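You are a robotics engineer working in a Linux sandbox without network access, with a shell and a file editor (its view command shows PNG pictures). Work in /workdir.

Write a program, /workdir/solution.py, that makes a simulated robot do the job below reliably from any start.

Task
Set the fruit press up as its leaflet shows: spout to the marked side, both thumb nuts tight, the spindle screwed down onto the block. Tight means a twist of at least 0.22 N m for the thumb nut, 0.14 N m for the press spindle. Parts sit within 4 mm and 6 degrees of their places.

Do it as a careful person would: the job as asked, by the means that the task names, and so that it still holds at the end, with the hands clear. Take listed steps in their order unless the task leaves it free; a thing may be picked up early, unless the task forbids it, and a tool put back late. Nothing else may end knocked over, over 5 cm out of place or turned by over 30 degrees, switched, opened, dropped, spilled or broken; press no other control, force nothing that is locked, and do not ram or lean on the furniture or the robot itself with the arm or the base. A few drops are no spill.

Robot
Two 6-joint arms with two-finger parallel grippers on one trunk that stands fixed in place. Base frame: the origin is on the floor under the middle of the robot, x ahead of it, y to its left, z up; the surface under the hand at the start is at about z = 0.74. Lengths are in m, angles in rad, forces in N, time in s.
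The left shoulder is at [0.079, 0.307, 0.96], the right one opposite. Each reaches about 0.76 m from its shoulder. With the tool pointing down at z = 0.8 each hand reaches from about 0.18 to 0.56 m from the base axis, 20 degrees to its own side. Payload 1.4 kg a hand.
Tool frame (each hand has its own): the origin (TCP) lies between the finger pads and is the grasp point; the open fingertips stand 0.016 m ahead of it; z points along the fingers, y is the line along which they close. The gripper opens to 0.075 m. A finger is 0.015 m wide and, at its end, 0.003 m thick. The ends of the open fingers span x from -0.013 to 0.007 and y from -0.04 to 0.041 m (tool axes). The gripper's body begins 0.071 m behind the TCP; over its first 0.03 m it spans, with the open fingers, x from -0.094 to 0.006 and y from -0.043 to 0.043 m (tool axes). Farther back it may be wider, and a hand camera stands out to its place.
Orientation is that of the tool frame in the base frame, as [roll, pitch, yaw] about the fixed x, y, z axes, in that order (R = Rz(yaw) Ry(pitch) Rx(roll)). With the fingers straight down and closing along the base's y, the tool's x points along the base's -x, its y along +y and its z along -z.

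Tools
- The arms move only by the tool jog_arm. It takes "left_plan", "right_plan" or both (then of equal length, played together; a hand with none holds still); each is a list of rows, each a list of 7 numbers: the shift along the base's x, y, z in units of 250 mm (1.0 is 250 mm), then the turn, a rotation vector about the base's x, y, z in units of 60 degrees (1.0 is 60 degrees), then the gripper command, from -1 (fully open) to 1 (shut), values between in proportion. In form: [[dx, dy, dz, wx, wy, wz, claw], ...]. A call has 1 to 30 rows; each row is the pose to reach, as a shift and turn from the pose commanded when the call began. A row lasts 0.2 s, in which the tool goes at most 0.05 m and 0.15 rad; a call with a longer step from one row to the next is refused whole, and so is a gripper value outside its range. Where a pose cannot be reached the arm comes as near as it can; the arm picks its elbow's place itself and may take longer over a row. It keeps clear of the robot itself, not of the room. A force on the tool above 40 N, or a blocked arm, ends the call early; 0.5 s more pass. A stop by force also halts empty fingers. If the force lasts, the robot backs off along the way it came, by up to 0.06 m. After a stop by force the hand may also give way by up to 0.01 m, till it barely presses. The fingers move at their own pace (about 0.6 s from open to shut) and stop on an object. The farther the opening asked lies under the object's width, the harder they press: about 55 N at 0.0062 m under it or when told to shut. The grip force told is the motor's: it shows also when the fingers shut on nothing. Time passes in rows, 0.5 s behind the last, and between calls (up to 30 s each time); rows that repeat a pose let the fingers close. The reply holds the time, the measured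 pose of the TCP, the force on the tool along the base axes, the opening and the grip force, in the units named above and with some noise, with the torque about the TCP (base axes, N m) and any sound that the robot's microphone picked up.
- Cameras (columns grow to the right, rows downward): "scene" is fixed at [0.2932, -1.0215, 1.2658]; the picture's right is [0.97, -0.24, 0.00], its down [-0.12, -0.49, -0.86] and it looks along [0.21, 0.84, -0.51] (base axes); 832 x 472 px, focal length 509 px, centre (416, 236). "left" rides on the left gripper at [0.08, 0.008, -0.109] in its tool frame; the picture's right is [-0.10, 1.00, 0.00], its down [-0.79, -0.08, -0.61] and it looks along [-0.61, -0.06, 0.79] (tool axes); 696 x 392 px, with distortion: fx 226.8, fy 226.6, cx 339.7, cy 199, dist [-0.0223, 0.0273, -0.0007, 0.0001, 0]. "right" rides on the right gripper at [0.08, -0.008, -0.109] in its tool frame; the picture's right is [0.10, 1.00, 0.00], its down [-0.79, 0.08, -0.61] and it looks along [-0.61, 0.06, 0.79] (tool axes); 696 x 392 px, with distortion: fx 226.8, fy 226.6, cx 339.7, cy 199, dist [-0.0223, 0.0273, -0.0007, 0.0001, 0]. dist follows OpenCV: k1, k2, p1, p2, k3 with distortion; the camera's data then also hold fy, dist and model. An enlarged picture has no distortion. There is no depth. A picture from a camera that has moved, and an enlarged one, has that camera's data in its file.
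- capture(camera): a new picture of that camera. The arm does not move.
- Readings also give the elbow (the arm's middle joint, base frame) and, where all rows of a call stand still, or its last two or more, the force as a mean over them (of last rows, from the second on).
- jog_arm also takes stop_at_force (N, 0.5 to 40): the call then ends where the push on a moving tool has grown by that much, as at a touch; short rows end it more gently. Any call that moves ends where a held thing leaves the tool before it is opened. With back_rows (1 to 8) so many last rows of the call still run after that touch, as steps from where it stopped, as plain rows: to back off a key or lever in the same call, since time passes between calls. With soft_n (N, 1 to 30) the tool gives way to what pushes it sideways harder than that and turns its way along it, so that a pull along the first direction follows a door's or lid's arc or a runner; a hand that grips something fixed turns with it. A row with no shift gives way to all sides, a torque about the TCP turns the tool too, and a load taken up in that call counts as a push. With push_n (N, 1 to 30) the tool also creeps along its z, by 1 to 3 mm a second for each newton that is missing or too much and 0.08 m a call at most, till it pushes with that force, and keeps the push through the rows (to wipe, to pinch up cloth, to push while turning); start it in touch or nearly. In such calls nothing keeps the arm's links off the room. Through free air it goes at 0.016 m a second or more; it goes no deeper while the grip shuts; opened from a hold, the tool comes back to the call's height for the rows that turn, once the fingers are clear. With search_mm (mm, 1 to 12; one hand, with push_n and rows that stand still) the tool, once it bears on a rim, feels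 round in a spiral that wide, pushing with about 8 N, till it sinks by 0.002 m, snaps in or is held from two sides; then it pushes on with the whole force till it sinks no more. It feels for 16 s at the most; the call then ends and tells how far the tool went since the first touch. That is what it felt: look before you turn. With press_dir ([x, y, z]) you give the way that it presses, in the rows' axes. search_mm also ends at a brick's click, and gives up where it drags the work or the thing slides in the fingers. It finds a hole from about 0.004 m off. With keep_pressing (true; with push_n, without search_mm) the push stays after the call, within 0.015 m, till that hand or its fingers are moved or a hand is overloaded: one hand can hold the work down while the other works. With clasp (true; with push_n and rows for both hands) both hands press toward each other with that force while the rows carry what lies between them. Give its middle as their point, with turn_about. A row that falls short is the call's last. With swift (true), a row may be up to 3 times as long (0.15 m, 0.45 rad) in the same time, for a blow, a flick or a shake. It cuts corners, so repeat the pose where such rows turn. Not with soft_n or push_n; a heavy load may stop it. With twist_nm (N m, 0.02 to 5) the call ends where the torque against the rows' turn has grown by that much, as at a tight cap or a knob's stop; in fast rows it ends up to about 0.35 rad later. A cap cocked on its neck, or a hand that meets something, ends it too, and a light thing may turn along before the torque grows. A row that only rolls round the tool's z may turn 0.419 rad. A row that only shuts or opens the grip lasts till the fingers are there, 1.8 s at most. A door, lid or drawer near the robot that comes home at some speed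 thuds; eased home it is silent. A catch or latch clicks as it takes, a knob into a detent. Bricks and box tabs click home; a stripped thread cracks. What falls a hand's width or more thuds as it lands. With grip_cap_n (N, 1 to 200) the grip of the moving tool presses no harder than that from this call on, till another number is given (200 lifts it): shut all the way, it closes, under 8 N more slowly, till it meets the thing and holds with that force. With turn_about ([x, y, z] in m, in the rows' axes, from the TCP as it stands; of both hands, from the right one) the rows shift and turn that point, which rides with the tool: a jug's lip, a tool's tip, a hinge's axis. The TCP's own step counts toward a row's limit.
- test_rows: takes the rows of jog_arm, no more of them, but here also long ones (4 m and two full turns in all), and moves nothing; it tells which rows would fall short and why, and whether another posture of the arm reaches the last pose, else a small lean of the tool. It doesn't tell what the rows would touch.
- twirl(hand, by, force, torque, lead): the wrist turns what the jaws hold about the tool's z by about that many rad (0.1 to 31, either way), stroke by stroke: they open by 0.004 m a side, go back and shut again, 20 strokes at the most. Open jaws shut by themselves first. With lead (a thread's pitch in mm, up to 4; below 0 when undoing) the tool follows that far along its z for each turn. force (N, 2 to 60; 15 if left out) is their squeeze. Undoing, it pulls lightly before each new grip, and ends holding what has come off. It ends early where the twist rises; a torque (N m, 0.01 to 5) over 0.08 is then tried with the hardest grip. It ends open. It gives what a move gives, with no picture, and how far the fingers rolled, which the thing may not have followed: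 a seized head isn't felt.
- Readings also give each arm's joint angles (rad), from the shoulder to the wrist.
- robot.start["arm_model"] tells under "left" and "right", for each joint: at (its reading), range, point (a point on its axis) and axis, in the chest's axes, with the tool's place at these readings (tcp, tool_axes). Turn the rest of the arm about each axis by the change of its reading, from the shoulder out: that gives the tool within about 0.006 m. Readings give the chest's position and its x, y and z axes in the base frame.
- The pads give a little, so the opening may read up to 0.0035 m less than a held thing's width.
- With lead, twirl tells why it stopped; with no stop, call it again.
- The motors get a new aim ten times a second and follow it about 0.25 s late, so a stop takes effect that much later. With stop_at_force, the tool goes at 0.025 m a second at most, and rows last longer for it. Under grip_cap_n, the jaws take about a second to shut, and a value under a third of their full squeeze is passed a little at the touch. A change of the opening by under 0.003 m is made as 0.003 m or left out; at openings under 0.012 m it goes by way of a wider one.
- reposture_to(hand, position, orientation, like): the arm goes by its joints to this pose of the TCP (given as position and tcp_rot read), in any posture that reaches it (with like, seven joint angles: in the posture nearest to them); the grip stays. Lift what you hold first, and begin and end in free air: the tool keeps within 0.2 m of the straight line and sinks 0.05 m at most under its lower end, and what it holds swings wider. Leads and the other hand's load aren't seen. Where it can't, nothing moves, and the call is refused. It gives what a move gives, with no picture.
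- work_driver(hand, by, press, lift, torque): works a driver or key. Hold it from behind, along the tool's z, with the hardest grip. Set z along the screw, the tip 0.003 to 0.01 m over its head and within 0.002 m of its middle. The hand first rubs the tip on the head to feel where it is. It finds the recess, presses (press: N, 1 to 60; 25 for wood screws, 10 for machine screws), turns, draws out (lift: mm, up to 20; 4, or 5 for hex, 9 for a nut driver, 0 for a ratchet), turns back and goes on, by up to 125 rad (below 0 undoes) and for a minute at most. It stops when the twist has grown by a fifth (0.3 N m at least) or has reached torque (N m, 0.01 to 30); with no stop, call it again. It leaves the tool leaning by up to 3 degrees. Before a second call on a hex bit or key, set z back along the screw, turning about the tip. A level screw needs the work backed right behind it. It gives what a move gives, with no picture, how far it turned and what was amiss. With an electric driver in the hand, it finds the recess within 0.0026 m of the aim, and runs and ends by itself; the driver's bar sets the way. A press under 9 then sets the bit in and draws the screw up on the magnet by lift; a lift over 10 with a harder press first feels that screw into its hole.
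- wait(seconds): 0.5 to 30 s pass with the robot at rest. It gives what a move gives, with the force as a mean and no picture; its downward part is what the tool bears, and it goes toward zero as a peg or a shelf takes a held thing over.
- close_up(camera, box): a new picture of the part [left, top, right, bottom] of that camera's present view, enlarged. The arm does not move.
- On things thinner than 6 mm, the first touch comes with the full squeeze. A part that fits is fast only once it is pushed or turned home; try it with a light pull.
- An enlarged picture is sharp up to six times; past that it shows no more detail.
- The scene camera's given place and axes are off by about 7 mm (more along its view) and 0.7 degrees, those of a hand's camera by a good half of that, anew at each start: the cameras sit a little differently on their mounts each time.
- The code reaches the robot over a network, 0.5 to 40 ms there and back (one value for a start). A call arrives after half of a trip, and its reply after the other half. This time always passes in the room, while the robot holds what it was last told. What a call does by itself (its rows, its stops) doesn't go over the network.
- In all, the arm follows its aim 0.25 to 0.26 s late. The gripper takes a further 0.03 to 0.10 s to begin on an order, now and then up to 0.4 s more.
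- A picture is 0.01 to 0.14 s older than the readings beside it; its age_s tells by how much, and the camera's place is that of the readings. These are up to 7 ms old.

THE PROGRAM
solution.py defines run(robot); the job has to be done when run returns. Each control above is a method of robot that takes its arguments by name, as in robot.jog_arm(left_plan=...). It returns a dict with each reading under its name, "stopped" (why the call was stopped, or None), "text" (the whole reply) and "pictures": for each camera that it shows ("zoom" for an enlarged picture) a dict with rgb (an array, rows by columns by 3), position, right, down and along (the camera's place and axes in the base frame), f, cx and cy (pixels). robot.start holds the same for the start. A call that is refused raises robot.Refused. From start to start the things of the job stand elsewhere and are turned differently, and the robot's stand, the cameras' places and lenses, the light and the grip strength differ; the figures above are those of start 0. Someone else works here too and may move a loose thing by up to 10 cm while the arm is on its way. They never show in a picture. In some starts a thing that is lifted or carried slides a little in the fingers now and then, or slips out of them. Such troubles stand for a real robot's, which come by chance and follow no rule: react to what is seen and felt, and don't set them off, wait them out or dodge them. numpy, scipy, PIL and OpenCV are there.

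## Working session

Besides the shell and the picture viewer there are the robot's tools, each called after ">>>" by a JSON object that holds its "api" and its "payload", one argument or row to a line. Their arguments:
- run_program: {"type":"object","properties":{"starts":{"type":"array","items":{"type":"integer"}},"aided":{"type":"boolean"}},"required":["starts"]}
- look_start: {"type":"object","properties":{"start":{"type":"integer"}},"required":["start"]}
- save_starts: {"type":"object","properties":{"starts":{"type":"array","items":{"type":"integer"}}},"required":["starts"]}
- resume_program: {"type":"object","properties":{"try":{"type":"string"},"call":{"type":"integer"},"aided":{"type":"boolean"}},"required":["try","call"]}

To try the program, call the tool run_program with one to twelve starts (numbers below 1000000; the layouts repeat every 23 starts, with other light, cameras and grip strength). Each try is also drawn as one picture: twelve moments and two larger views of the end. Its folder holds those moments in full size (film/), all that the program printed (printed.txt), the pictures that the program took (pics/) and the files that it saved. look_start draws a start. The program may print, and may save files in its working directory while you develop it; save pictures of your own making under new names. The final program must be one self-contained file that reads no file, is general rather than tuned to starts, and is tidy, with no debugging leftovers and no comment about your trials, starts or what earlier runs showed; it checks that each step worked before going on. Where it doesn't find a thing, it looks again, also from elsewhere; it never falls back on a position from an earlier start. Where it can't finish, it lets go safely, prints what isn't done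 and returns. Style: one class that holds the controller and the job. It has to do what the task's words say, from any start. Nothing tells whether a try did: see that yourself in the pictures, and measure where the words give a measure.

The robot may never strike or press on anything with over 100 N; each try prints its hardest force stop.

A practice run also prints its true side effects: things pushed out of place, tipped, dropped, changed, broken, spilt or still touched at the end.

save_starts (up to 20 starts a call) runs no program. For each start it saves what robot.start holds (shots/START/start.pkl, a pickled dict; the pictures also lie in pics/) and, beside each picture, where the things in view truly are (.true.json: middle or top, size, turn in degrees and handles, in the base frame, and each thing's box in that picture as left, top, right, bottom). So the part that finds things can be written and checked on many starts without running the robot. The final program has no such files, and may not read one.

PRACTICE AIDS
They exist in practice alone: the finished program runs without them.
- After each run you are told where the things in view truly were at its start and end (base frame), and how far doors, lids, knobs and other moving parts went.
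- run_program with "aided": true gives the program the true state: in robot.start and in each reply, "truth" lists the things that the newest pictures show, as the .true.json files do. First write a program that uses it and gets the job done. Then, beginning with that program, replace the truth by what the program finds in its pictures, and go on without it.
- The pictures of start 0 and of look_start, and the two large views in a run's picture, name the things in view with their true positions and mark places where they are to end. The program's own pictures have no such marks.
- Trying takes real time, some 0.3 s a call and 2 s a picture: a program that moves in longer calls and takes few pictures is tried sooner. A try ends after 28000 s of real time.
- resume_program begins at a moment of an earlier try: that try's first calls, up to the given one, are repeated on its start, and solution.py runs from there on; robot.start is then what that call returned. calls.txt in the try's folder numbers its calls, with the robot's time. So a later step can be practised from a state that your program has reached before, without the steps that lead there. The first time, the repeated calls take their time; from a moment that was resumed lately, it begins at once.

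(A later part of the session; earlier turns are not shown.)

```bash
cd /workdir && ls -la . src dev runs && wc -l src/*.py dev/*.py && cat dev/build.sh && cat src/a_geometry.py src/b_parts.py
```

```text
.:
total 96
drwxr-xr-x  8 agent agent  4096 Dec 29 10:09 .
drwxr-xr-x 22 root  root   4096 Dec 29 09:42 ..
drwxr-xr-x  2 agent agent  4096 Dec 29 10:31 dev
drwxr-xr-x  2 agent agent  4096 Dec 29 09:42 pics
drwxr-xr-x 11 agent agent  4096 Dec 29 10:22 runs
drwxr-xr-x 22 agent agent  4096 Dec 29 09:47 shots
-rw-r--r--  1 agent agent 57796 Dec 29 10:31 solution.py
drwxr-xr-x  2 agent agent  4096 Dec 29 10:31 src
drwxr-xr-x  3 agent agent  4096 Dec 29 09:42 start0

dev:
total 328
drwxr-xr-x 2 agent agent  4096 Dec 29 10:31 .
drwxr-xr-x 8 agent agent  4096 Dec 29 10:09 ..
-rw-r--r-- 1 agent agent  1275 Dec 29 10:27 am.py
-rw-r--r-- 1 agent agent  1178 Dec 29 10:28 am2.py
-rw-r--r-- 1 agent agent  1612 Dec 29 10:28 am3.py
-rw-r--r-- 1 agent agent  1400 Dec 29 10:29 am4.py
-rwxr-xr-x 1 agent agent   516 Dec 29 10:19 build.sh
-rw-r--r-- 1 agent agent  2370 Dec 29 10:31 devp.py
-rw-r--r-- 1 agent agent  1099 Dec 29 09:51 e1.py
-rw-r--r-- 1 agent agent  1413 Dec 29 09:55 e2.py
-rw-r--r-- 1 agent agent  1458 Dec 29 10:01 e3.py
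-rw-r--r-- 1 agent agent  2744 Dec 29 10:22 e4.py
-rw-r--r-- 1 agent agent   230 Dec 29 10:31 e5.py
-rw-r--r-- 1 agent agent  1835 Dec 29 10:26 gb.py
-rw-r--r-- 1 agent agent 65759 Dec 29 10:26 gb0.pkl
-rw-r--r-- 1 agent agent 66035 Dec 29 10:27 gb1.pkl
-rw-r--r-- 1 agent agent  3447 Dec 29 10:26 gb2.py
-rw-r--r-- 1 agent agent  2218 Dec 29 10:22 hook.py
-rw-r--r-- 1 agent agent   928 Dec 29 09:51 kin.py
-rw-r--r-- 1 agent agent  4158 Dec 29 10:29 lib.py
-rw-r--r-- 1 agent agent   610 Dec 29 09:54 mont.py
-rw-r--r-- 1 agent agent   500 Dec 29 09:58 rlog.py
-rw-r--r-- 1 agent agent  3385 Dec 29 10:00 shapes0.py
-rw-r--r-- 1 agent agent  5877 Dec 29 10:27 shapes1.py
-rw-r--r-- 1 agent agent  1037 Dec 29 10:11 t1.py
-rw-r--r-- 1 agent agent  1191 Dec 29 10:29 t10.py
-rw-r--r-- 1 agent agent   882 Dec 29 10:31 t11.py
-rw-r--r-- 1 agent agent   693 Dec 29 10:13 t2.py
-rw-r--r-- 1 agent agent   915 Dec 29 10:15 t3.py
-rw-r--r-- 1 agent agent  1206 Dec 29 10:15 t4.py
-rw-r--r-- 1 agent agent  1554 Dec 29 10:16 t5.py
-rw-r--r-- 1 agent agent   857 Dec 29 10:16 t6.py
-rw-r--r-- 1 agent agent  1056 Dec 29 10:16 t7.py
-rw-r--r-- 1 agent agent  1690 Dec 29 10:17 t8.py
-rw-r--r-- 1 agent agent   716 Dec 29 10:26 t9.py
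-rw-r--r-- 1 agent agent 34341 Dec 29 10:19 truth.json
-rw-r--r-- 1 agent agent  7855 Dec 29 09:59 vis.py
-rw-r--r-- 1 agent agent  4585 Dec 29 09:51 xlib.py

runs:
total 44
drwxr-xr-x 11 agent agent 4096 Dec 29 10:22 .
drwxr-xr-x  8 agent agent 4096 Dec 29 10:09 ..
drwxr-xr-x  4 agent agent 4096 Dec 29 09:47 002_start0
drwxr-xr-x  4 agent agent 4096 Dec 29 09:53 003_start0
drwxr-xr-x  4 agent agent 4096 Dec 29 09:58 004_start0
drwxr-xr-x  4 agent agent 4096 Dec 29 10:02 005_start0
drwxr-xr-x  4 agent agent 4096 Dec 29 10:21 006_start1
drwxr-xr-x  4 agent agent 4096 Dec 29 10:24 007_start1
drwxr-xr-x  4 agent agent 4096 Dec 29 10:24 007_start2
drwxr-xr-x  4 agent agent 4096 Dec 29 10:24 007_start3
drwxr-xr-x  4 agent agent 4096 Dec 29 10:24 007_start4

src:
total 80
drwxr-xr-x 2 agent agent 4096 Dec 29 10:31 .
drwxr-xr-x 8 agent agent 4096 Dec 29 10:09 ..
-rw-r--r-- 1 agent agent 8772 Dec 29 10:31 a_geometry.py
-rw-r--r-- 1 agent agent 3868 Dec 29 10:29 b_parts.py
-rw-r--r-- 1 agent agent 6009 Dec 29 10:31 c_arm.py
-rw-r--r-- 1 agent agent 6698 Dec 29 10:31 d_vision.py
-rw-r--r-- 1 agent agent 1787 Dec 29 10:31 e_grips.py
-rw-r--r-- 1 agent agent 8264 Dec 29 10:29 f_hands.py
-rw-r--r-- 1 agent agent 9052 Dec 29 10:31 g_sight.py
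-rw-r--r-- 1 agent agent 8518 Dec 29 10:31 i_move.py
   211 src/a_geometry.py
    73 src/b_parts.py
   122 src/c_arm.py
   128 src/d_vision.py
    30 src/e_grips.py
   168 src/f_hands.py
   154 src/g_sight.py
   171 src/i_move.py
    18 dev/am.py
    17 dev/am2.py
    26 dev/am3.py
    19 dev/am4.py
    30 dev/devp.py
    20 dev/e1.py
    22 dev/e2.py
    19 dev/e3.py
    35 dev/e4.py
     7 dev/e5.py
    24 dev/gb.py
    38 dev/gb2.py
    41 dev/hook.py
    17 dev/kin.py
    60 dev/lib.py
     9 dev/mont.py
    13 dev/rlog.py
    35 dev/shapes0.py
    57 dev/shapes1.py
    14 dev/t1.py
    12 dev/t10.py
    17 dev/t11.py
    12 dev/t2.py
    13 dev/t3.py
    19 dev/t4.py
    22 dev/t5.py
    12 dev/t6.py
    18 dev/t7.py
    28 dev/t8.py
     8 dev/t9.py
   130 dev/vis.py
    76 dev/xlib.py
  1945 total
#!/bin/bash
# build.sh [experiment]
cd /workdir; python - "$@" <<'P'
import glob,sys,os
out=''
for f in sorted(glob.glob('src/*.py')):
    s=open(f).read().rstrip('\n')+'\n'
    if len(sys.argv)>1 and f.endswith('z_run.py'): continue
    out+=('' if not out else '\n' if s.startswith('    ') else '\n\n')+s
if len(sys.argv)>1:
    out+=open('dev/hook.py').read()
    for a in sys.argv[1:]: out+=open(f'dev/{a}.py').read()
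open('solution.py','w').write(out); compile(out,'s','exec'); print(out.count('\n'),'lines')
P
"""Sets the fruit press up: pan, basket, plate, block, beam, thumb nuts, spindle.

The hand cameras find each part by matching its outline. The press frame serves as the
reference that corrects the arms' readings. One hand works while the other one watches.
Poses are 4 x 4 matrices in the base frame; a part's origin is the middle of its foot.
"""
import cv2
import numpy as np
from numpy.linalg import inv, norm
from scipy.optimize import least_squares
from scipy.sparse.csgraph import dijkstra
from scipy.spatial import ConvexHull
from scipy.spatial.transform import Rotation

PI = np.pi
EYE = np.eye(4)
TABLE_Z = 0.74
SIDE = {"left": 1, "right": -1}
OTHER = {"left": "right", "right": "left"}


# Poses. All of these also take stacks of poses.

def shift(x=0.0, y=0.0, z=0.0):
    offsets = np.stack(np.broadcast_arrays(x, y, z), -1)
    pose = np.zeros(offsets.shape[:-1] + (4, 4)) + EYE
    pose[..., :3, 3] = offsets
    return pose


def turn(axis, angle):
    i, j = {"x": (1, 2), "y": (2, 0), "z": (0, 1)}[axis]
    pose = np.zeros(np.shape(angle) + (4, 4)) + EYE
    pose[..., i, i] = pose[..., j, j] = np.cos(angle)
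    pose[..., j, i] = np.sin(angle)
    pose[..., i, j] = -np.sin(angle)
    return pose


def rigid(rotation, position):
    pose = shift(*np.moveaxis(np.asarray(position, float), -1, 0))
    pose[..., :3, :3] = rotation
    return pose


def apply(pose, points):
    return np.atleast_2d(points) @ np.swapaxes(pose[..., :3, :3], -1, -2) + pose[..., None, :3, 3]


def nudge(pose, delta):
    """The pose shifted by delta[:3] and turned about its own origin by delta[3:]."""
    spin = Rotation.from_rotvec(delta[..., 3:]).as_matrix()
    return rigid(spin @ pose[..., :3, :3], pose[..., :3, 3] + delta[..., :3])


def gap(start, end):
    """The nudge that leads from start to end."""
    spin = end[..., :3, :3] @ np.swapaxes(start[..., :3, :3], -1, -2)
    return np.concatenate([(end - start)[..., :3, 3], Rotation.from_matrix(spin).as_rotvec()], -1)


def blend(start, end, count):
    return nudge(start, np.linspace(0, 1, count)[:, None] * gap(start, end))


def yaw_of(pose):
    return np.arctan2(pose[1, 0], pose[0, 0])


def lean_of(pose):
    return np.arccos(np.clip(pose[2, 2], -1, 1))


def wrap(angle, period=2 * PI):
    return (angle + period / 2) % period - period / 2


def unit(vectors):
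    return vectors / (norm(vectors, axis=-1, keepdims=True) + 1e-12)


def carried(covariance, lever):
    """The covariance of a pose, told for a point at this lever from its origin."""
    jacobian = np.eye(6)
    jacobian[:3, 3:] = np.cross(np.eye(3), lever).T
    return jacobian @ covariance @ jacobian.T


def spread(across, up, lean, yaw):
    return np.diag(np.square([across, across, up, lean, lean, yaw]))


# Shapes: edges that a camera can match, and solids that block a hand or a view.

def ring(radius, z, count, place=EYE, arc=(0, 2 * PI), lobes=0.0):
    angles = arc[0] + (arc[1] - arc[0]) * (np.arange(count)[:, None] + [0.5, 0.501]) / count
    radii = radius + lobes * np.cos(8 * angles)
    pairs = apply(place, np.stack([radii * np.cos(angles), radii * np.sin(angles), 0 * angles + z], -1))
    return [("edge", pairs[:, 0], unit(pairs[:, 1] - pairs[:, 0]))]


def line(start, end, count, place=EYE):
    start, end = apply(place, [start, end])
    points = start + (np.arange(count)[:, None] + 0.5) / count * (end - start)
    return [("edge", points, np.tile(unit(end - start), (count, 1)))]


def tube(radius, low, high, count=0, place=EYE, bore=-1.0):
    """A cylinder along z, with count points on each of its two outlines."""
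    return [("tube", inv(place), radius, low, high, bore, count)]


def hull(corners):
    corners = np.array(corners, float)
    mesh = ConvexHull(corners)
    return [("hull", np.unique(mesh.equations.round(7), axis=0), corners[mesh.simplices])]


def box(low, high, counts=None):
    spans = np.array([low, high], float).T
    corners = [(x, y, z) for x in spans[0] for y in spans[1] for z in spans[2]]
    parts = hull(corners)
    for axis, count in enumerate(counts or ()):
        for corner in corners:
            if count and corner[axis] == low[axis]:
                inset = np.eye(3)[axis] * 0.003
                parts += line(corner + inset, np.where(inset > 0, high, corner) - inset, count)
    return parts


def skin(solid):
    """Balls (x, y, z, radius) that stand for a solid when it is checked for clearance."""
    if solid[0] == "hull":
        weights = np.array([(a, b, 24 - a - b) for a in range(25) for b in range(25 - a)]) / 24
        points = (weights @ solid[2]).reshape(-1, 3)
        points = points[np.unique((points / 0.014).round(), axis=0, return_index=True)[1]]
        sides = np.linspace(solid[2], np.roll(solid[2], 1, axis=1), 4).reshape(-1, 3)
        points = np.unique(np.vstack([sides, points]).round(5), axis=0)
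        return np.c_[points, np.zeros(len(points))]
    _, local, radius, low, high, _, _ = solid
    if high - low > 2.2 * radius:
        heights = np.linspace(low + radius, high - radius, int((high - low) / radius) + 1)
        return np.c_[apply(inv(local), np.outer(heights, [0, 0, 1])), 0 * heights + radius]
    heights = np.linspace(low, high, int((high - low) / 0.03) + 2)
    points = np.vstack([ring(radius, z, int(radius * 450) + 4, inv(local))[0][1] for z in heights])
    return np.c_[points, np.zeros(len(points))]


def shape(parts, pad=0.0):
    edges = [part for part in parts if part[0] == "edge"] or [("edge", np.zeros((0, 3)), np.zeros((0, 3)))]
    solids = [part for part in parts if part[0] != "edge"]
    points = np.vstack([edge[1] for edge in edges])
    balls = np.vstack([skin(solid) for solid in solids]) + [0, 0, 0, pad] if solids else np.c_[points, 0 * points[:, 0]]
    middle = (balls[:, :3].min(0) + balls[:, :3].max(0)) / 2
    return dict(points=points, tangents=np.vstack([edge[2] for edge in edges]), solids=solids, balls=balls,
                middle=middle, radius=(norm(balls[:, :3] - middle, axis=1) + balls[:, 3]).max())


def distance(form, points):
    """How far points (in the shape's axes) are from the shape; below zero inside it."""
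    result = np.full(len(points), np.inf)
    for solid in form["solids"]:
        if solid[0] == "hull":
            away = (points @ solid[1][:, :3].T + solid[1][:, 3]).max(1)
        else:
            _, local, radius, low, high, bore, _ = solid
            x, y, z = apply(local, points).T
            sides = np.array([np.maximum(np.hypot(x, y) - radius, bore - np.hypot(x, y)),
                              np.maximum(low - z, z - high)])
            away = np.hypot(*np.maximum(sides, 0)) + np.minimum(sides.max(0), 0)
        result = np.minimum(result, away)
    return result


def hidden(form, eye, points, pad):
    """Which points (in the shape's axes) the shape, grown by pad, hides from the eye."""
    result = np.zeros(len(points), bool)
    for solid in form["solids"]:
        if solid[0] == "hull":
            outside = points @ solid[1][:, :3].T + solid[1][:, 3] - pad
            rate = (eye - points) @ solid[1][:, :3].T + 1e-12
            enter = np.where(rate < 0, -outside / rate, 0).max(1)
            leave = np.where(rate > 0, -outside / rate, 1).min(1)
            result |= np.maximum(enter, 0) < np.minimum(leave, 1)
        else:
            _, local, radius, low, high, bore, _ = solid
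            start = apply(local, points)
            ray = apply(local, eye) - start + 1e-12
            ends = np.clip((np.array([[low - pad], [high + pad]]) - start[:, 2]) / ray[:, 2], 0, 1)
            enter, leave = ends.min(0), ends.max(0)
            nearest = -(start[:, :2] * ray[:, :2]).sum(1) / (ray[:, :2] ** 2).sum(1)
            steps = np.array([np.clip(nearest, enter, leave), enter, leave])
            off_axis = norm(start[:, :2] + steps[..., None] * ray[:, :2], axis=2)
            result |= (enter < leave) & (off_axis[0] < radius + pad) & (off_axis[1:].max(0) > bore - pad)
    return result


def contours(form, eye):
    """Points and tangents of the shape's edges, with the outlines of its cylinders for this eye."""
    points, tangents = [form["points"]], [form["tangents"]]
    for solid in form["solids"]:
        if solid[0] == "tube" and solid[6]:
            _, local, radius, low, high, _, count = solid
            x, y, _ = apply(local, eye)[0]
            angles = np.arctan2(y, x) + np.repeat([-1, 1], count) * np.arccos(radius / max(np.hypot(x, y), radius))
            heights = np.tile(low + (high - low) * (np.arange(count) + 0.5) / count, 2)
            points.append(apply(inv(local), np.c_[radius * np.cos(angles), radius * np.sin(angles), heights]))
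            tangents.append(np.tile(local[2, :3], (2 * count, 1)))
    return np.vstack(points), np.vstack(tangents)


# The parts of the press. The frame's x runs through its posts; the spout's side is -y.

POST_X, POST_TOP, STUD_TOP, BASE_TOP = 0.088, 0.155, 0.192, 0.025
BEAM_TOP, BAR_Z = 0.021, 0.0852
PINS = turn("z", np.radians([45, 135, -70, -110])) @ shift(x=0.072)
ACROSS = turn("y", PI / 2)


def frame_shape():
    parts = box((-0.111, -0.079, 0.0044), (0.111, 0.079, 0.024), (30, 24, 0))
    for post in shift(x=np.array([-POST_X, POST_X])):
        parts += (tube(0.0082, BASE_TOP, POST_TOP, 20, post) + ring(0.0082, 0.026, 12, post)
                  + ring(0.0082, POST_TOP, 12, post) + tube(0.0046, POST_TOP, STUD_TOP - 0.001, 10, post)
                  + ring(0.004, STUD_TOP - 0.0005, 8, post))
    for pin in PINS:
        parts += tube(0.0035, BASE_TOP, BASE_TOP + 0.012, 0, pin)
    return shape(parts)


def pan_shape():
    arc = (0.22 - PI / 2, 1.5 * PI - 0.22)
    parts = (tube(0.066, 0.002, 0.0213, 4, bore=0.063) + tube(0.064, 0, 0.004) + tube(0.04, 0, 0.009)
             + ring(0.066, 0.0213, 70, arc=arc) + ring(0.063, 0.0213, 70, arc=arc) + ring(0.066, 0.0023, 50, arc=arc)
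             + ring(0.0427, 0.0044, 30) + ring(0.04, 0.009, 44) + box((-0.013, -0.0974, 0.006), (0.013, -0.065, 0.008)))
    for side in (-1, 1):
        inner, outer = 0.0099 * side, 0.0131 * side
        parts += (box((min(inner, outer), -0.0974, 0.006), (max(inner, outer), -0.065, 0.0193))
                  + line((outer, -0.0974, 0.006), (outer, -0.0974, 0.0193), 6))
        for x, z in ((inner, 0.0193), (outer, 0.0193), (outer, 0.006)):
            parts += line((x, -0.068, z), (x, -0.0964, z), 12)
    return shape(parts)


def basket_shape():
    parts = (tube(0.051, 0, 0.084, bore=0.0442) + tube(0.0442, 0, 0.062)
             + ring(0.051, 0.084, 72) + ring(0.0442, 0.084, 72))
    for low, high in ((0.0092, 0.0202), (0.0573, 0.0666)):
        parts += tube(0.0522, low, high, 4, bore=0.051) + ring(0.0522, low, 50) + ring(0.0522, high, 50)
    return shape(parts)


def plate_shape():
    return shape(tube(0.0421, 0.001, 0.0103, 3) + tube(0.0407, 0, 0.012) + ring(0.0421, 0.0103, 70)
                 + ring(0.0407, 0.012, 50) + ring(0.0416, 0.0003, 50) + tube(0.0128, 0.012, 0.0258, 6)
                 + tube(0.011, 0.012, 0.028) + ring(0.0128, 0.0126, 24) + ring(0.0128, 0.0258, 24) + ring(0.011, 0.028, 24))


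def spindle_shape():
    bar = shift(z=BAR_Z) @ ACROSS
    return shape(tube(0.0044, 0.001, 0.03, 12) + ring(0.0036, 0, 12) + tube(0.0059, 0.03, 0.0747, 20)
                 + ring(0.0059, 0.03, 10) + tube(0.011, 0.0747, 0.094, 8) + ring(0.011, 0.0747, 24)
                 + ring(0.011, 0.094, 24) + tube(0.0066, -0.0281, 0.0281, 30, bar)
                 + ring(0.0066, -0.0281, 16, bar) + ring(0.0066, 0.0281, 16, bar))


SHAPES = {
    "frame": frame_shape(),
    "pan": pan_shape(),
    "basket": basket_shape(),
    "plate": plate_shape(),
    "block": shape(tube(0.0238, 0, 0.0307, 12) + ring(0.024, 0.0307, 50) + ring(0.0237, 0, 50)
                   + ring(0.0238, 0.0158, 30) + ring(0.011, 0.0319, 40)),
    "beam": shape(box((-0.1078, -0.0178, 0), (0.1078, 0.0178, BEAM_TOP), (36, 10, 5))
                  + ring(0.0051, BEAM_TOP, 20, shift(x=-POST_X)) + ring(0.0051, BEAM_TOP, 20, shift(x=POST_X))
                  + ring(0.0142, 0.022, 30) + ring(0.0054, 0.022, 20)),
    "nut": shape(tube(0.0163, 0.008, 0.0212) + tube(0.0109, 0, 0.008, 3) + ring(0.0109, 0, 30)
                 + ring(0.0052, 0.0212, 16) + ring(0.0169, 0.0212, 72, lobes=0.00066) + ring(0.0169, 0.008, 56, lobes=0.00066)),
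    "spindle": spindle_shape(),
    "rest": shape(box((-0.075, -0.025, 0), (0.075, 0.025, 0.0414), (40, 14, 12))
                  + ring(0.0062, 0.0414, 20, shift(x=0.05))),
    "leaflet": shape(hull([(x, y, z) for x in (-0.215, 0.215) for y, z in ((0, 0), (0.14, 0.265), (0.25, 0))])),
}
SHAPES["nut 1"] = SHAPES["nut 2"] = SHAPES["nut"]
```

```bash
cd /workdir && cat src/c_arm.py src/d_vision.py
```

```text
# The arm. Joints: base, shoulder, elbow, wrist pitch, wrist swing, roll.

LINKS = (("z", (0.02, 0, 0)), ("y", (0, 0, 0.264)), ("y", (-0.06, 0, 0.245)),
         ("y", (0, 0, 0.074)), ("x", (0, 0, 0)), ("z", (0.044, 0, 0.1663)))
LOWEST = np.array([-2.5, -1.536, 0.48, -1.536, -1.45, -2.059])
HIGHEST = np.array([2.5, 2.059, 3.054, 1.536, 1.45, 2.059])
# An arm's errors: six zero errors, six sags, the shift and turn of its stand, the turn of its camera.
USUAL_ERRORS = np.array([0] * 6 + [0, 0.03, -0.02, 0.09, 0.07, 0] + [0, 0, 0, 0, -0.015, 0] + [0] * 3)
ERROR_SPREAD = np.array([0.003, 0.015, 0.02, 0.05, 0.03, 0.04, 0.001, 0.015, 0.03, 0.05, 0.07, 0.001,
                         0.015, 0.007, 0.007, 0.006, 0.009, 0.007, 0.007, 0.007, 0.007])
FULL_GAPE = 0.075
PINCH = np.array([-0.001, 0, 0.009])


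def finger(side):
    tip = [(0.006, 0, 0.016), (-0.004, 0, 0.016), (0.006, 0.0035, 0.016), (-0.004, 0.003, 0.016)]
    knee = [(0.007, 0, -0.0145), (-0.034, 0, -0.0145), (0.007, 0.0074, -0.0145), (-0.034, 0.007, -0.0145)]
    root = [(0.007, 0.003, -0.066), (0.007, 0.027, -0.066), (0.007, 0.022, -0.05), (-0.094, 0, -0.066),
            (-0.094, 0.018, -0.066), (-0.094, 0, -0.046), (-0.094, 0.018, -0.046), (-0.045, 0.027, -0.066)]
    return shape(hull(np.multiply(tip + knee, [1, side, 1])) + hull(np.multiply(knee + root, [1, side, 1])))


def fingertips():
    """The outlines of the open fingers as the hand's camera sees them."""
    strokes = [((0.006, 0.0035, 0.015), (0.007, 0.00735, -0.0145), 20),
               ((0.007, 0.00735, -0.0145), (0.007, 0.0133, -0.03), 12),
               ((-0.0025, 0, 0.015), (-0.0209, 0, -0.005), 16),
               ((0.006, 0.0007, 0.016), (0.006, 0.0023, 0.016), 4)]
    return shape([edge for side in (-1, 1) for start, end, count in strokes
                  for edge in line(start, end, count, np.diag([1, side, 1, 1]) @ shift(y=FULL_GAPE / 2))])


FINGERS = {side: finger(side) for side in (-1, 1)}
FINGERTIPS = fingertips()
ARM_SHAPES = {
    2: shape(tube(0.035, 0.02, 0.27, place=shift(x=-0.06))),
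    3: shape(tube(0.036, -0.04, 0.06) + tube(0.038, -0.115, -0.02, place=shift(z=0.07) @ ACROSS)),
    6: shape(box((-0.094, -0.043, -0.086), (0.006, 0.043, -0.06)) + tube(0.03, -0.2, -0.075, place=shift(x=-0.044))
             + tube(0.018, -0.125, -0.075, place=shift(x=-0.086))
             + tube(0.008, -0.02, 0.065, place=shift(z=-0.116) @ ACROSS), pad=0.004),
}
CAMERA_SHAPE = shape(box((-0.015, -0.014, -0.026), (0.015, 0.014, 0.001)), pad=0.004)
TRUNK = shape(box((-0.08, -0.46, 0.8), (0.183, 0.46, 0.868)) + tube(0.035, 0.8, 1.6, place=shift(x=-0.02)))


def camera_mount(hand):
    return turn("z", 0.0976 * SIDE[hand]) @ shift(x=0.0805, z=-0.109) @ turn("y", -0.6588) @ turn("z", PI / 2)


def shoulder(hand):
    return shift(0.06, 0.3 * SIDE[hand], 0.96)


def links(hand, joints):
    """The frames of the six joints and of the tool."""
    pose, frames = shoulder(hand), []
    for index, (axis, reach) in enumerate(LINKS):
        frames.append(pose @ turn(axis, joints[..., index]))
        pose = frames[-1] @ shift(*reach)
    return frames + [pose]


def solve(hand, tool):
    """The joint angles for a tool pose; the elbow comes out straight where it is out of reach."""
    wrist = apply(tool, -np.array(LINKS[5][1]))[..., 0, :] - shoulder(hand)[:3, 3]
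    base = np.arctan2(wrist[..., 1], wrist[..., 0])
    axes = turn("z", -base) @ tool
    pitch = np.arctan2(axes[..., 0, 2], axes[..., 2, 2]) % (2 * PI)
    out = np.hypot(wrist[..., 0], wrist[..., 1]) - 0.02 - 0.074 * np.sin(pitch)
    up = wrist[..., 2] - 0.074 * np.cos(pitch)
    upper, fore = 0.264, np.hypot(0.06, 0.245)
    bend = np.arccos(np.clip((out ** 2 + up ** 2 - upper ** 2 - fore ** 2) / (2 * upper * fore), -1, 1))
    lift = np.arctan2(out, up) - np.arctan2(fore * np.sin(bend), upper + fore * np.cos(bend))
    elbow = bend + np.arctan2(0.06, 0.245)
    return np.stack([base, lift, elbow, pitch - lift - elbow, -np.arcsin(np.clip(axes[..., 1, 2], -1, 1)),
                     np.arctan2(axes[..., 1, 0], axes[..., 1, 1])], -1)


def slack(joints):
    return np.minimum(joints - LOWEST, HIGHEST - joints).min(-1)


def levers(frames):
    """The lever of the hand's weight about each joint."""
    weight = apply(frames[5], (0, 0, 0.04))[..., 0, :]
    return np.stack([-np.cross(frame[..., :3, "xyz".index(axis)], weight - frame[..., :3, 3])[..., 2]
                     for frame, (axis, _) in zip(frames, LINKS)], -1)


def pinch(point, heading, tilt):
    """The tool pose that pinches a point, jaws level, the fingers tilted toward the heading."""
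    return shift(*point) @ turn("z", heading) @ turn("y", PI - np.asarray(tilt)) @ shift(*-PINCH)




def sagged(hand, joints, errors):
    """By how much the joints stand off their readings: zero errors, and sag under the hand's weight."""
    return errors[:6] + errors[6:12] * levers(links(hand, joints))


def stand(hand, errors):
    return nudge(shoulder(hand), errors[12:18]) @ inv(shoulder(hand))


def true_links(hand, joints, errors):
    """The frames of the joints and of the tool where they truly are at these readings."""
    return stand(hand, errors) @ np.array(links(hand, joints + sagged(hand, joints, errors)))


def clearance(movers, obstacles, floor=TABLE_Z):
    """The room (up to 0.06) that shapes have among obstacles, for each of their stacked poses."""
    points = np.concatenate([apply(poses, form["balls"][:, :3]) for form, poses in movers], -2)
    radii = np.concatenate([form["balls"][:, 3] for form, _ in movers])
    room = np.minimum(points[..., 2] - floor, 0.06 + radii)
    squares = np.einsum("...i,...i", points, points)
    for form, pose in obstacles:
        middle = apply(pose, form["middle"])[0]
        near = squares - 2 * points @ middle + middle @ middle < (form["radius"] + 0.06 + radii) ** 2
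        if near.any():
            room[near] = np.minimum(room[near], distance(form, apply(inv(pose), points[near])))
    return (room - radii).min(-1)
# Matching a shape's edges to a picture.

def features(rgb):
    """Brightness and two colour differences, on a log scale so that the light matters little."""
    red, green, blue = cv2.split(np.log(cv2.GaussianBlur(rgb.astype(np.float32), (0, 0), 0.8) + 25))
    return np.dstack([(red + green + blue) / 3, 1.5 * (red - green), 1.3 * ((red + green) / 2 - blue)])


def project(picture, points):
    local = apply(inv(picture["pose"]), points)
    return local[..., :2] / np.maximum(local[..., 2:], 1e-3) * picture["f"] + picture["centre"]


def sample(image, pixels):
    return cv2.remap(image, pixels.astype(np.float32), None, cv2.INTER_LINEAR, borderMode=cv2.BORDER_REPLICATE)


def in_view(picture, pixels):
    return ((pixels > 3) & (pixels < np.array(picture["rgb"].shape[1::-1]) - 4)).all(-1)


def blocked(bodies, eye, points, pad=0.001):
    result = np.zeros(len(points), bool)
    rays = unit(points - eye)
    for form, pose in bodies:
        middle = apply(pose, form["middle"])[0] - eye
        near = np.flatnonzero(middle @ middle - np.maximum(rays @ middle, 0) ** 2 < (form["radius"] + 0.005) ** 2)
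        if len(near):
            local = inv(pose)
            result[near] |= hidden(form, apply(local, eye)[0], apply(local, points[near]), pad)
    return result


def outline(picture, form, pose, bodies):
    """The edge points of a shape that the picture shows: places, pixels and normals."""
    eye = picture["pose"][:3, 3]
    points, tangents = contours(form, apply(inv(pose), eye)[0])
    points, tangents = apply(pose, points), tangents @ pose[:3, :3].T
    pixels = project(picture, points)
    seen = in_view(picture, pixels) & (abs((tangents * unit(points - eye)).sum(1)) < 0.985)
    seen[seen] = ~(blocked([(form, pose)], eye, points[seen], -0.0004) | blocked(bodies, eye, points[seen]))
    along = unit(project(picture, points[seen] + 1e-4 * tangents[seen]) - pixels[seen])
    return points[seen], pixels[seen], along[:, ::-1] * [-1, 1]


def crossings(picture, pixels, normals, reach):
    """Where edges cross each normal within reach (pixels), and how clear they are (0 to 1)."""
    track = pixels[:, None] + np.arange(-reach - 2, reach + 3)[:, None] * normals[:, None]
    sideways = (normals[:, ::-1] * [1.5, -1.5])[:, None]
    profile = sum(sample(picture["features"], track + k * sideways) for k in (-1, 0, 1))
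    slope = norm(profile[:, 2:] - profile[:, :-2], axis=2) / 6
    before, here, after = slope[:, :-2], slope[:, 1:-1], slope[:, 2:]
    peak = (here > before) & (here >= after)
    places = np.arange(-reach, reach + 1) + peak * 0.5 * (before - after) / np.minimum(before - 2 * here + after, -1e-9)
    return places, peak * here ** 2 / (here ** 2 + 0.04 ** 2)


def edge_tensor(picture, blur):
    image = cv2.GaussianBlur(picture["features"], (0, 0), blur)
    across, down = (cv2.Sobel(image, -1, dx, 1 - dx) * max(1, blur) / 8 for dx in (1, 0))
    tensor = np.dstack([(across * across).sum(2), (across * down).sum(2), (down * down).sum(2)])
    total = tensor[..., :1] + tensor[..., 2:]
    return tensor / np.sqrt((total + 1e-9) * (total + 0.04 ** 2))


def slide(picture, form, pose, bodies, reach):
    """Shifts a pose across the view, by up to reach (m), to where its outline lies on edges best."""
    points, pixels, normals = outline(picture, form, pose, bodies)
    if len(points) < 12:
        return pose
    scale = picture["f"] / apply(inv(picture["pose"]), points)[:, 2].mean()
    stride = max(1.0, reach * scale / 22)
    steps = np.arange(-22, 23) * stride
    steps = np.stack(np.meshgrid(steps, steps), -1).reshape(-1, 2)
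    steps = steps[norm(steps, axis=1) <= reach * scale + 1]
    some = slice(None, None, len(points) // 250 + 1)
    tensor = sample(edge_tensor(picture, 0.7 * stride), pixels[some, None] + steps)
    x, y = normals[some].T[..., None]
    match = np.square(tensor[..., 0] * x * x + 2 * tensor[..., 1] * x * y + tensor[..., 2] * y * y).mean(0)
    best = steps[np.argmax(match * (1 - 0.1 * (norm(steps, axis=1) / (reach * scale + 1)) ** 2))]
    eye, middle = picture["pose"][:3, 3], points.mean(0)
    moved = middle + picture["pose"][:3, :2] @ best / scale
    return shift(*(eye + unit(moved - eye) * norm(middle - eye) - middle)) @ pose


def match(pictures, form, guess, doubt, bodies=(), reach=0.0, widths=(9, 6, 4, 3, 2, 2), start=None):
    """Fits a shape's pose to the edges in pictures, given a guess and its covariance.

    Gives the pose, its covariance and the share of its outline that lies on edges.
    """
    pose = guess if start is None else start
    pose = slide(pictures[0], form, pose, bodies, reach) if reach else pose
    prior = inv(doubt)
    for width in widths:
        rows = []
        for picture in pictures:
            points, pixels, normals = outline(picture, form, pose, bodies)
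            if len(points):
                local = apply(inv(picture["pose"]), points)
                slope = np.c_[normals, -(normals * local[:, :2]).sum(1) / local[:, 2]] * picture["f"] / local[:, 2:]
                slope = slope @ picture["pose"][:3, :3].T
                rows.append((np.c_[slope, np.cross(points - pose[:3, 3], slope)],
                             *crossings(picture, pixels, normals, width + 2)))
        if sum(len(row[0]) for row in rows) < 20:
            return guess, doubt, 0.0
        jacobian, places, strengths = (np.vstack(column) for column in zip(*rows))
        step, pull = np.zeros(6), prior @ gap(pose, guess)
        for sigma in width / np.array([2, 2.5, 3]):
            misses = places - (jacobian @ step)[:, None]
            weights = strengths * np.exp(-0.5 * (misses / sigma) ** 2)
            weights /= (weights.sum(1, keepdims=True) + 0.15) * 9 * sigma ** 2
            information = jacobian.T @ (jacobian * weights.sum(1, keepdims=True)) + prior
            step = np.linalg.solve(information, jacobian.T @ (weights * places).sum(1) + pull)
        pose = nudge(pose, step)
    tolerance = np.maximum(1.0, 0.0003 * norm(jacobian[:, :3], axis=1, keepdims=True))
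    return pose, inv(information), (strengths * np.exp(-0.5 * (misses / tolerance) ** 2)).max(1).mean()




def seek(picture, form, guess, doubt, bodies, reach, tries=8, enough=0.66):
    """Matches a shape from its guessed pose and, unless that fits well, from poses around it."""
    best = match([picture], form, guess, doubt, bodies, reach)
    for offset in np.random.default_rng(0).multivariate_normal(np.zeros(6), doubt, tries):
        if best[2] < enough:
            fit = match([picture], form, guess, doubt, bodies, reach, (14, 9, 6, 4, 3, 2, 2), nudge(guess, offset))
            best = max(best, fit, key=lambda each: each[2])
    return best
```

```bash
cd /workdir && cat src/e_grips.py src/f_hands.py
```

```text
# How the parts are gripped and where they go.

TILTS = np.radians([-15, 0, 10, 20, 30, 40, 50])
ANY_WAY = turn("z", np.arange(24) * PI / 12)
EITHER_WAY = turn("z", np.array([0, PI]))
ONE_WAY = EYE[None]
RUN_UP, LIFT = 0.05, 0.035


def wall_grips(radius, z, bearings):
    return np.vstack([turn("z", bearing) @ pinch((radius, 0, z), side * PI / 2, TILTS)
                      for bearing in np.radians(bearings) for side in (-1, 1)])


def handling(grips, width, turns, on, at, depth):
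    """The grips in the part's axes, the width between the jaws, the turns that leave it alike, the part that it sits on, where on it, and how deep the two engage."""
    return dict(grips=grips, width=width, gape=min(width + 0.022, FULL_GAPE), turns=turns, on=on, at=at, depth=depth)


PARTS = {
    "pan": handling(wall_grips(0.0645, 0.0145, range(-60, 241, 15)), 0.003, ONE_WAY, "frame", shift(z=BASE_TOP), 0.012),
    "basket": handling(wall_grips(0.0476, 0.076, [0]), 0.007, ANY_WAY, "pan", shift(z=0.004), 0.006),
    "plate": handling(pinch((0, 0, 0.0235), 0, TILTS), 0.025, ANY_WAY, "basket", shift(z=0.062), 0.023),
    "block": handling(pinch((0, 0, 0.02), 0, TILTS), 0.048, ANY_WAY, "plate", shift(z=0.012), 0.016),
    "beam": handling(pinch((0, 0, 0.012), 0, TILTS), 0.036, EITHER_WAY, "frame", shift(z=POST_TOP), STUD_TOP - POST_TOP),
    "nut 1": handling(pinch((0, 0, 0.0155), 0, TILTS), 0.033, ANY_WAY, "frame", shift(-POST_X, 0, STUD_TOP - 0.008), 0.008),
    "nut 2": handling(pinch((0, 0, 0.0155), 0, TILTS), 0.033, ANY_WAY, "frame", shift(POST_X, 0, STUD_TOP - 0.008), 0.008),
    "spindle": handling(pinch((0, 0, 0.047), PI / 2, np.radians([65, 75, 85, 95, 105, -75, -90, -105])) @ shift(z=-0.003),
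                        0.012, EITHER_WAY, "beam", shift(z=-0.008), 0.03),
}
MARGIN = 0.02
ROW_UNITS = np.repeat([0.25, PI / 3], 3)
EFFORT = np.array([0.5, 0.4, 0.35, 0.25, 0.2, 0.25])


class Press:
    """The controller of both arms and the job of setting the press up."""

    def __init__(self, robot):
        self.robot, self.reading = robot, robot.start
        self.random = np.random.default_rng(0)
        self.places, self.sights = {}, []
        self.held = dict.fromkeys(SIDE)
        self.gape = dict.fromkeys(SIDE, FULL_GAPE)
        self.errors = dict.fromkeys(SIDE, USUAL_ERRORS)
        self.lenses = {hand: robot.start["pictures"][hand] for hand in SIDE}
        self.mounts = {hand: camera_mount(hand) for hand in SIDE}
        self.first_joints = {hand: self.joints(hand) for hand in SIDE}

    # Where the arms are.

    def read_pose(self, hand):
        spin = Rotation.from_euler("xyz", self.reading[hand + "_tcp_rot"])
        return rigid(spin.as_matrix(), self.reading[hand + "_position"])

    def joints(self, hand):
        return solve(hand, self.read_pose(hand))

    def tool(self, hand, joints=None):
        return true_links(hand, self.joints(hand) if joints is None else joints, self.errors[hand])[-1]

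    def joints_for(self, hand, tools):
        """The joint readings at which the tool truly stands at these poses."""
        errors = self.errors[hand]
        joints = solve(hand, inv(stand(hand, errors)) @ tools)
        return joints - sagged(hand, joints - sagged(hand, joints, errors), errors)

    def mount(self, hand):
        return nudge(EYE, np.r_[0, 0, 0, self.errors[hand][18:]]) @ self.mounts[hand]

    def arm(self, hand, joints=None, gape=None, load=None):
        """The shapes and poses of an arm and of what it holds."""
        frames = true_links(hand, self.joints(hand) if joints is None else joints, self.errors[hand])
        gape = self.reading[hand + "_grip_width"] if gape is None else gape
        load = load or self.held[hand]
        bodies = [(form, frames[index]) for index, form in ARM_SHAPES.items()]
        bodies += [(form, frames[-1] @ shift(y=side * gape / 2)) for side, form in FINGERS.items()]
        bodies.append((CAMERA_SHAPE, frames[-1] @ self.mounts[hand]))
        return bodies + ([(SHAPES[load[0]], frames[-1] @ load[1])] if load else [])

    def things(self, *without):
        bodies = [(SHAPES[name], pose) for name, pose in self.places.items() if name not in without]
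        return bodies + [(TRUNK, EYE)]

    # Moving.

    def play(self, hand, path, gapes=None, **options):
        """Sends an arm through joint angles, one row each. Tells why it stopped, if it did."""
        poses = links(hand, path)[-1]
        gapes = np.broadcast_to(self.gape[hand] if gapes is None else gapes, len(poses))
        for first in range(0, len(poses), 30):
            part = slice(first, first + 30)
            rows = np.c_[gap(self.read_pose(hand), poses[part]) / ROW_UNITS, 1 - 2 * gapes[part] / FULL_GAPE]
            self.gape[hand] = gapes[part][-1]
            self.reading = self.robot.jog_arm(**{hand + "_plan": rows.tolist()}, **options)
            if self.reading["stopped"]:
                return self.reading["stopped"]
        return None

    def paced(self, hand, corners, pace):
        """Rows along a path of joint angles, easing in and out."""
        fine = np.vstack([np.linspace(a, b, 30) for a, b in zip(corners, corners[1:])])
        tools = links(hand, fine)[-1]
        steps = gap(tools[:-1], tools[1:])
        rows = np.max([norm(steps[:, :3], axis=1) / 0.04, norm(steps[:, 3:], axis=1) / 0.125,
                       abs(np.diff(fine, axis=0)).max(1) / 0.2], 0)
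        rows = np.r_[0, np.cumsum(rows + 1e-9)] / pace
        count = np.arange(1, int(rows[-1]) + 4)
        marks = np.cumsum(np.minimum(np.minimum(count, count[::-1]), 2.5))
        return np.stack([np.interp(marks / marks[-1] * rows[-1], rows, column) for column in fine.T], -1)

    def glide(self, hand, goal, pace=0.4, **options):
        """Moves the tool in a straight line."""
        corners = self.joints_for(hand, blend(self.tool(hand), goal, 8))
        return self.play(hand, self.paced(hand, corners, pace), **options)

    def settle(self, hand, goal, tolerance=0.0006):
        """Takes up what friction has left between the tool and its goal."""
        for _ in range(5):
            miss = gap(self.tool(hand), goal)
            if norm(miss[:3]) < tolerance and norm(miss[3:]) < 15 * tolerance:
                return
            if norm(miss[:3]) > 0.004 or norm(miss[3:]) > 0.04:
                self.glide(hand, goal, 0.2)
            else:
                self.play(hand, self.joints_for(hand, goal)[None])

    def jaws(self, hand, gape, **options):
        self.play(hand, np.tile(self.joints(hand), (2, 1)), gape, **options)
        return self.reading[hand + "_grip_width"]

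    def waypoints(self, hand, ends):
        """Poses to pass through on a way: above and short of its ends, and scattered about."""
        axis = shift(*shoulder(hand)[:2, 3])
        tools = []
        for end in inv(axis) @ self.tool(hand, ends):
            bearing, out = np.arctan2(end[1, 3], end[0, 3]), np.hypot(end[0, 3], end[1, 3])
            level = turn("z", -bearing) @ end
            back, up = (grid.ravel() for grid in np.meshgrid([0, 0.04, 0.09, 0.15], [0.02, 0.05, 0.09, 0.14, 0.2]))
            tools.append(turn("z", bearing) @ shift(x=-back, z=up) @ level)
            swing, reach, height, twist = self.random.uniform((-1, 0.2, 0.82, -0.8), (1, 0.5, 1.08, 0.8), (70, 4)).T
            twisted = rigid((turn("z", twist) @ level)[:, :3, :3], np.tile(level[:3, 3], (70, 1)))
            tools.append(turn("z", bearing + swing) @ shift(x=reach - out, z=height - end[2, 3]) @ twisted)
        joints = self.joints_for(hand, axis @ np.vstack(tools))
        return joints[slack(joints) > 0.02]

    def route(self, hand, goal, margin=MARGIN):
        """Joint angles to pass through to a goal, clear of everything, or None."""
        obstacles = self.things() + self.arm(OTHER[hand])
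        gape = max(self.gape[hand], self.reading[hand + "_grip_width"])
        ends = np.array([self.joints(hand), goal])
        rooms = clearance(self.arm(hand, ends, gape), obstacles)
        tips = self.tool(hand, ends)[:, :3, 3]

        def fits(joints):
            bodies = self.arm(hand, joints, gape)
            away = norm(bodies[2][1][:, None, :3, 3] - tips, axis=2)
            need = np.minimum(np.minimum(0.8 * rooms, rooms) - 0.002 + 0.06 * away, margin).min(1)
            upright = not self.held[hand] or self.held[hand][0] == "spindle" or bodies[-1][1][:, 2, 2] > upright_limit
            return (clearance(bodies, obstacles) >= need) & upright

        def passable(a, b):
            return fits(np.linspace(a, b, int(norm((b - a) * EFFORT) / 0.011) + 3)).all()

        upright_limit = self.arm(hand, ends)[-1][1][:, 2, 2].min() - 0.04
        if passable(*ends):
            return ends
        nodes = self.waypoints(hand, ends)
        nodes = np.vstack([ends, nodes[fits(nodes)]])
        lengths = norm((nodes[:, None] - nodes) * EFFORT, axis=2) ** 1.1 + 0.02
        checked = set()
        for _ in range(200):
            total, previous = dijkstra(lengths, indices=1, return_predecessors=True)
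            if np.isinf(total[0]):
                break
            path = [0]
            while path[-1] != 1:
                path.append(previous[path[-1]])
            for a, b in zip(path, path[1:]):
                if (a, b) not in checked and not passable(nodes[a], nodes[b]):
                    lengths[a, b] = lengths[b, a] = 0
                    break
                checked.add((a, b))
            else:
                return nodes[path]
        return None

    def travel(self, hand, goal, margin=MARGIN):
        """Takes an arm to joint angles. Tells whether it got there."""
        corners = self.route(hand, goal, margin)
        if corners is None:
            return False
        rows = self.paced(hand, corners, 0.75 if self.held[hand] else 1.0)
        return not self.play(hand, np.vstack([rows, goal]))

    def park(self, hand):
        goal = np.array([0.15 * SIDE[hand], -0.55, 2.05, 1.35, 0, 0])
        return abs(self.joints(hand) - goal).max() < 0.1 or self.travel(hand, goal)
```

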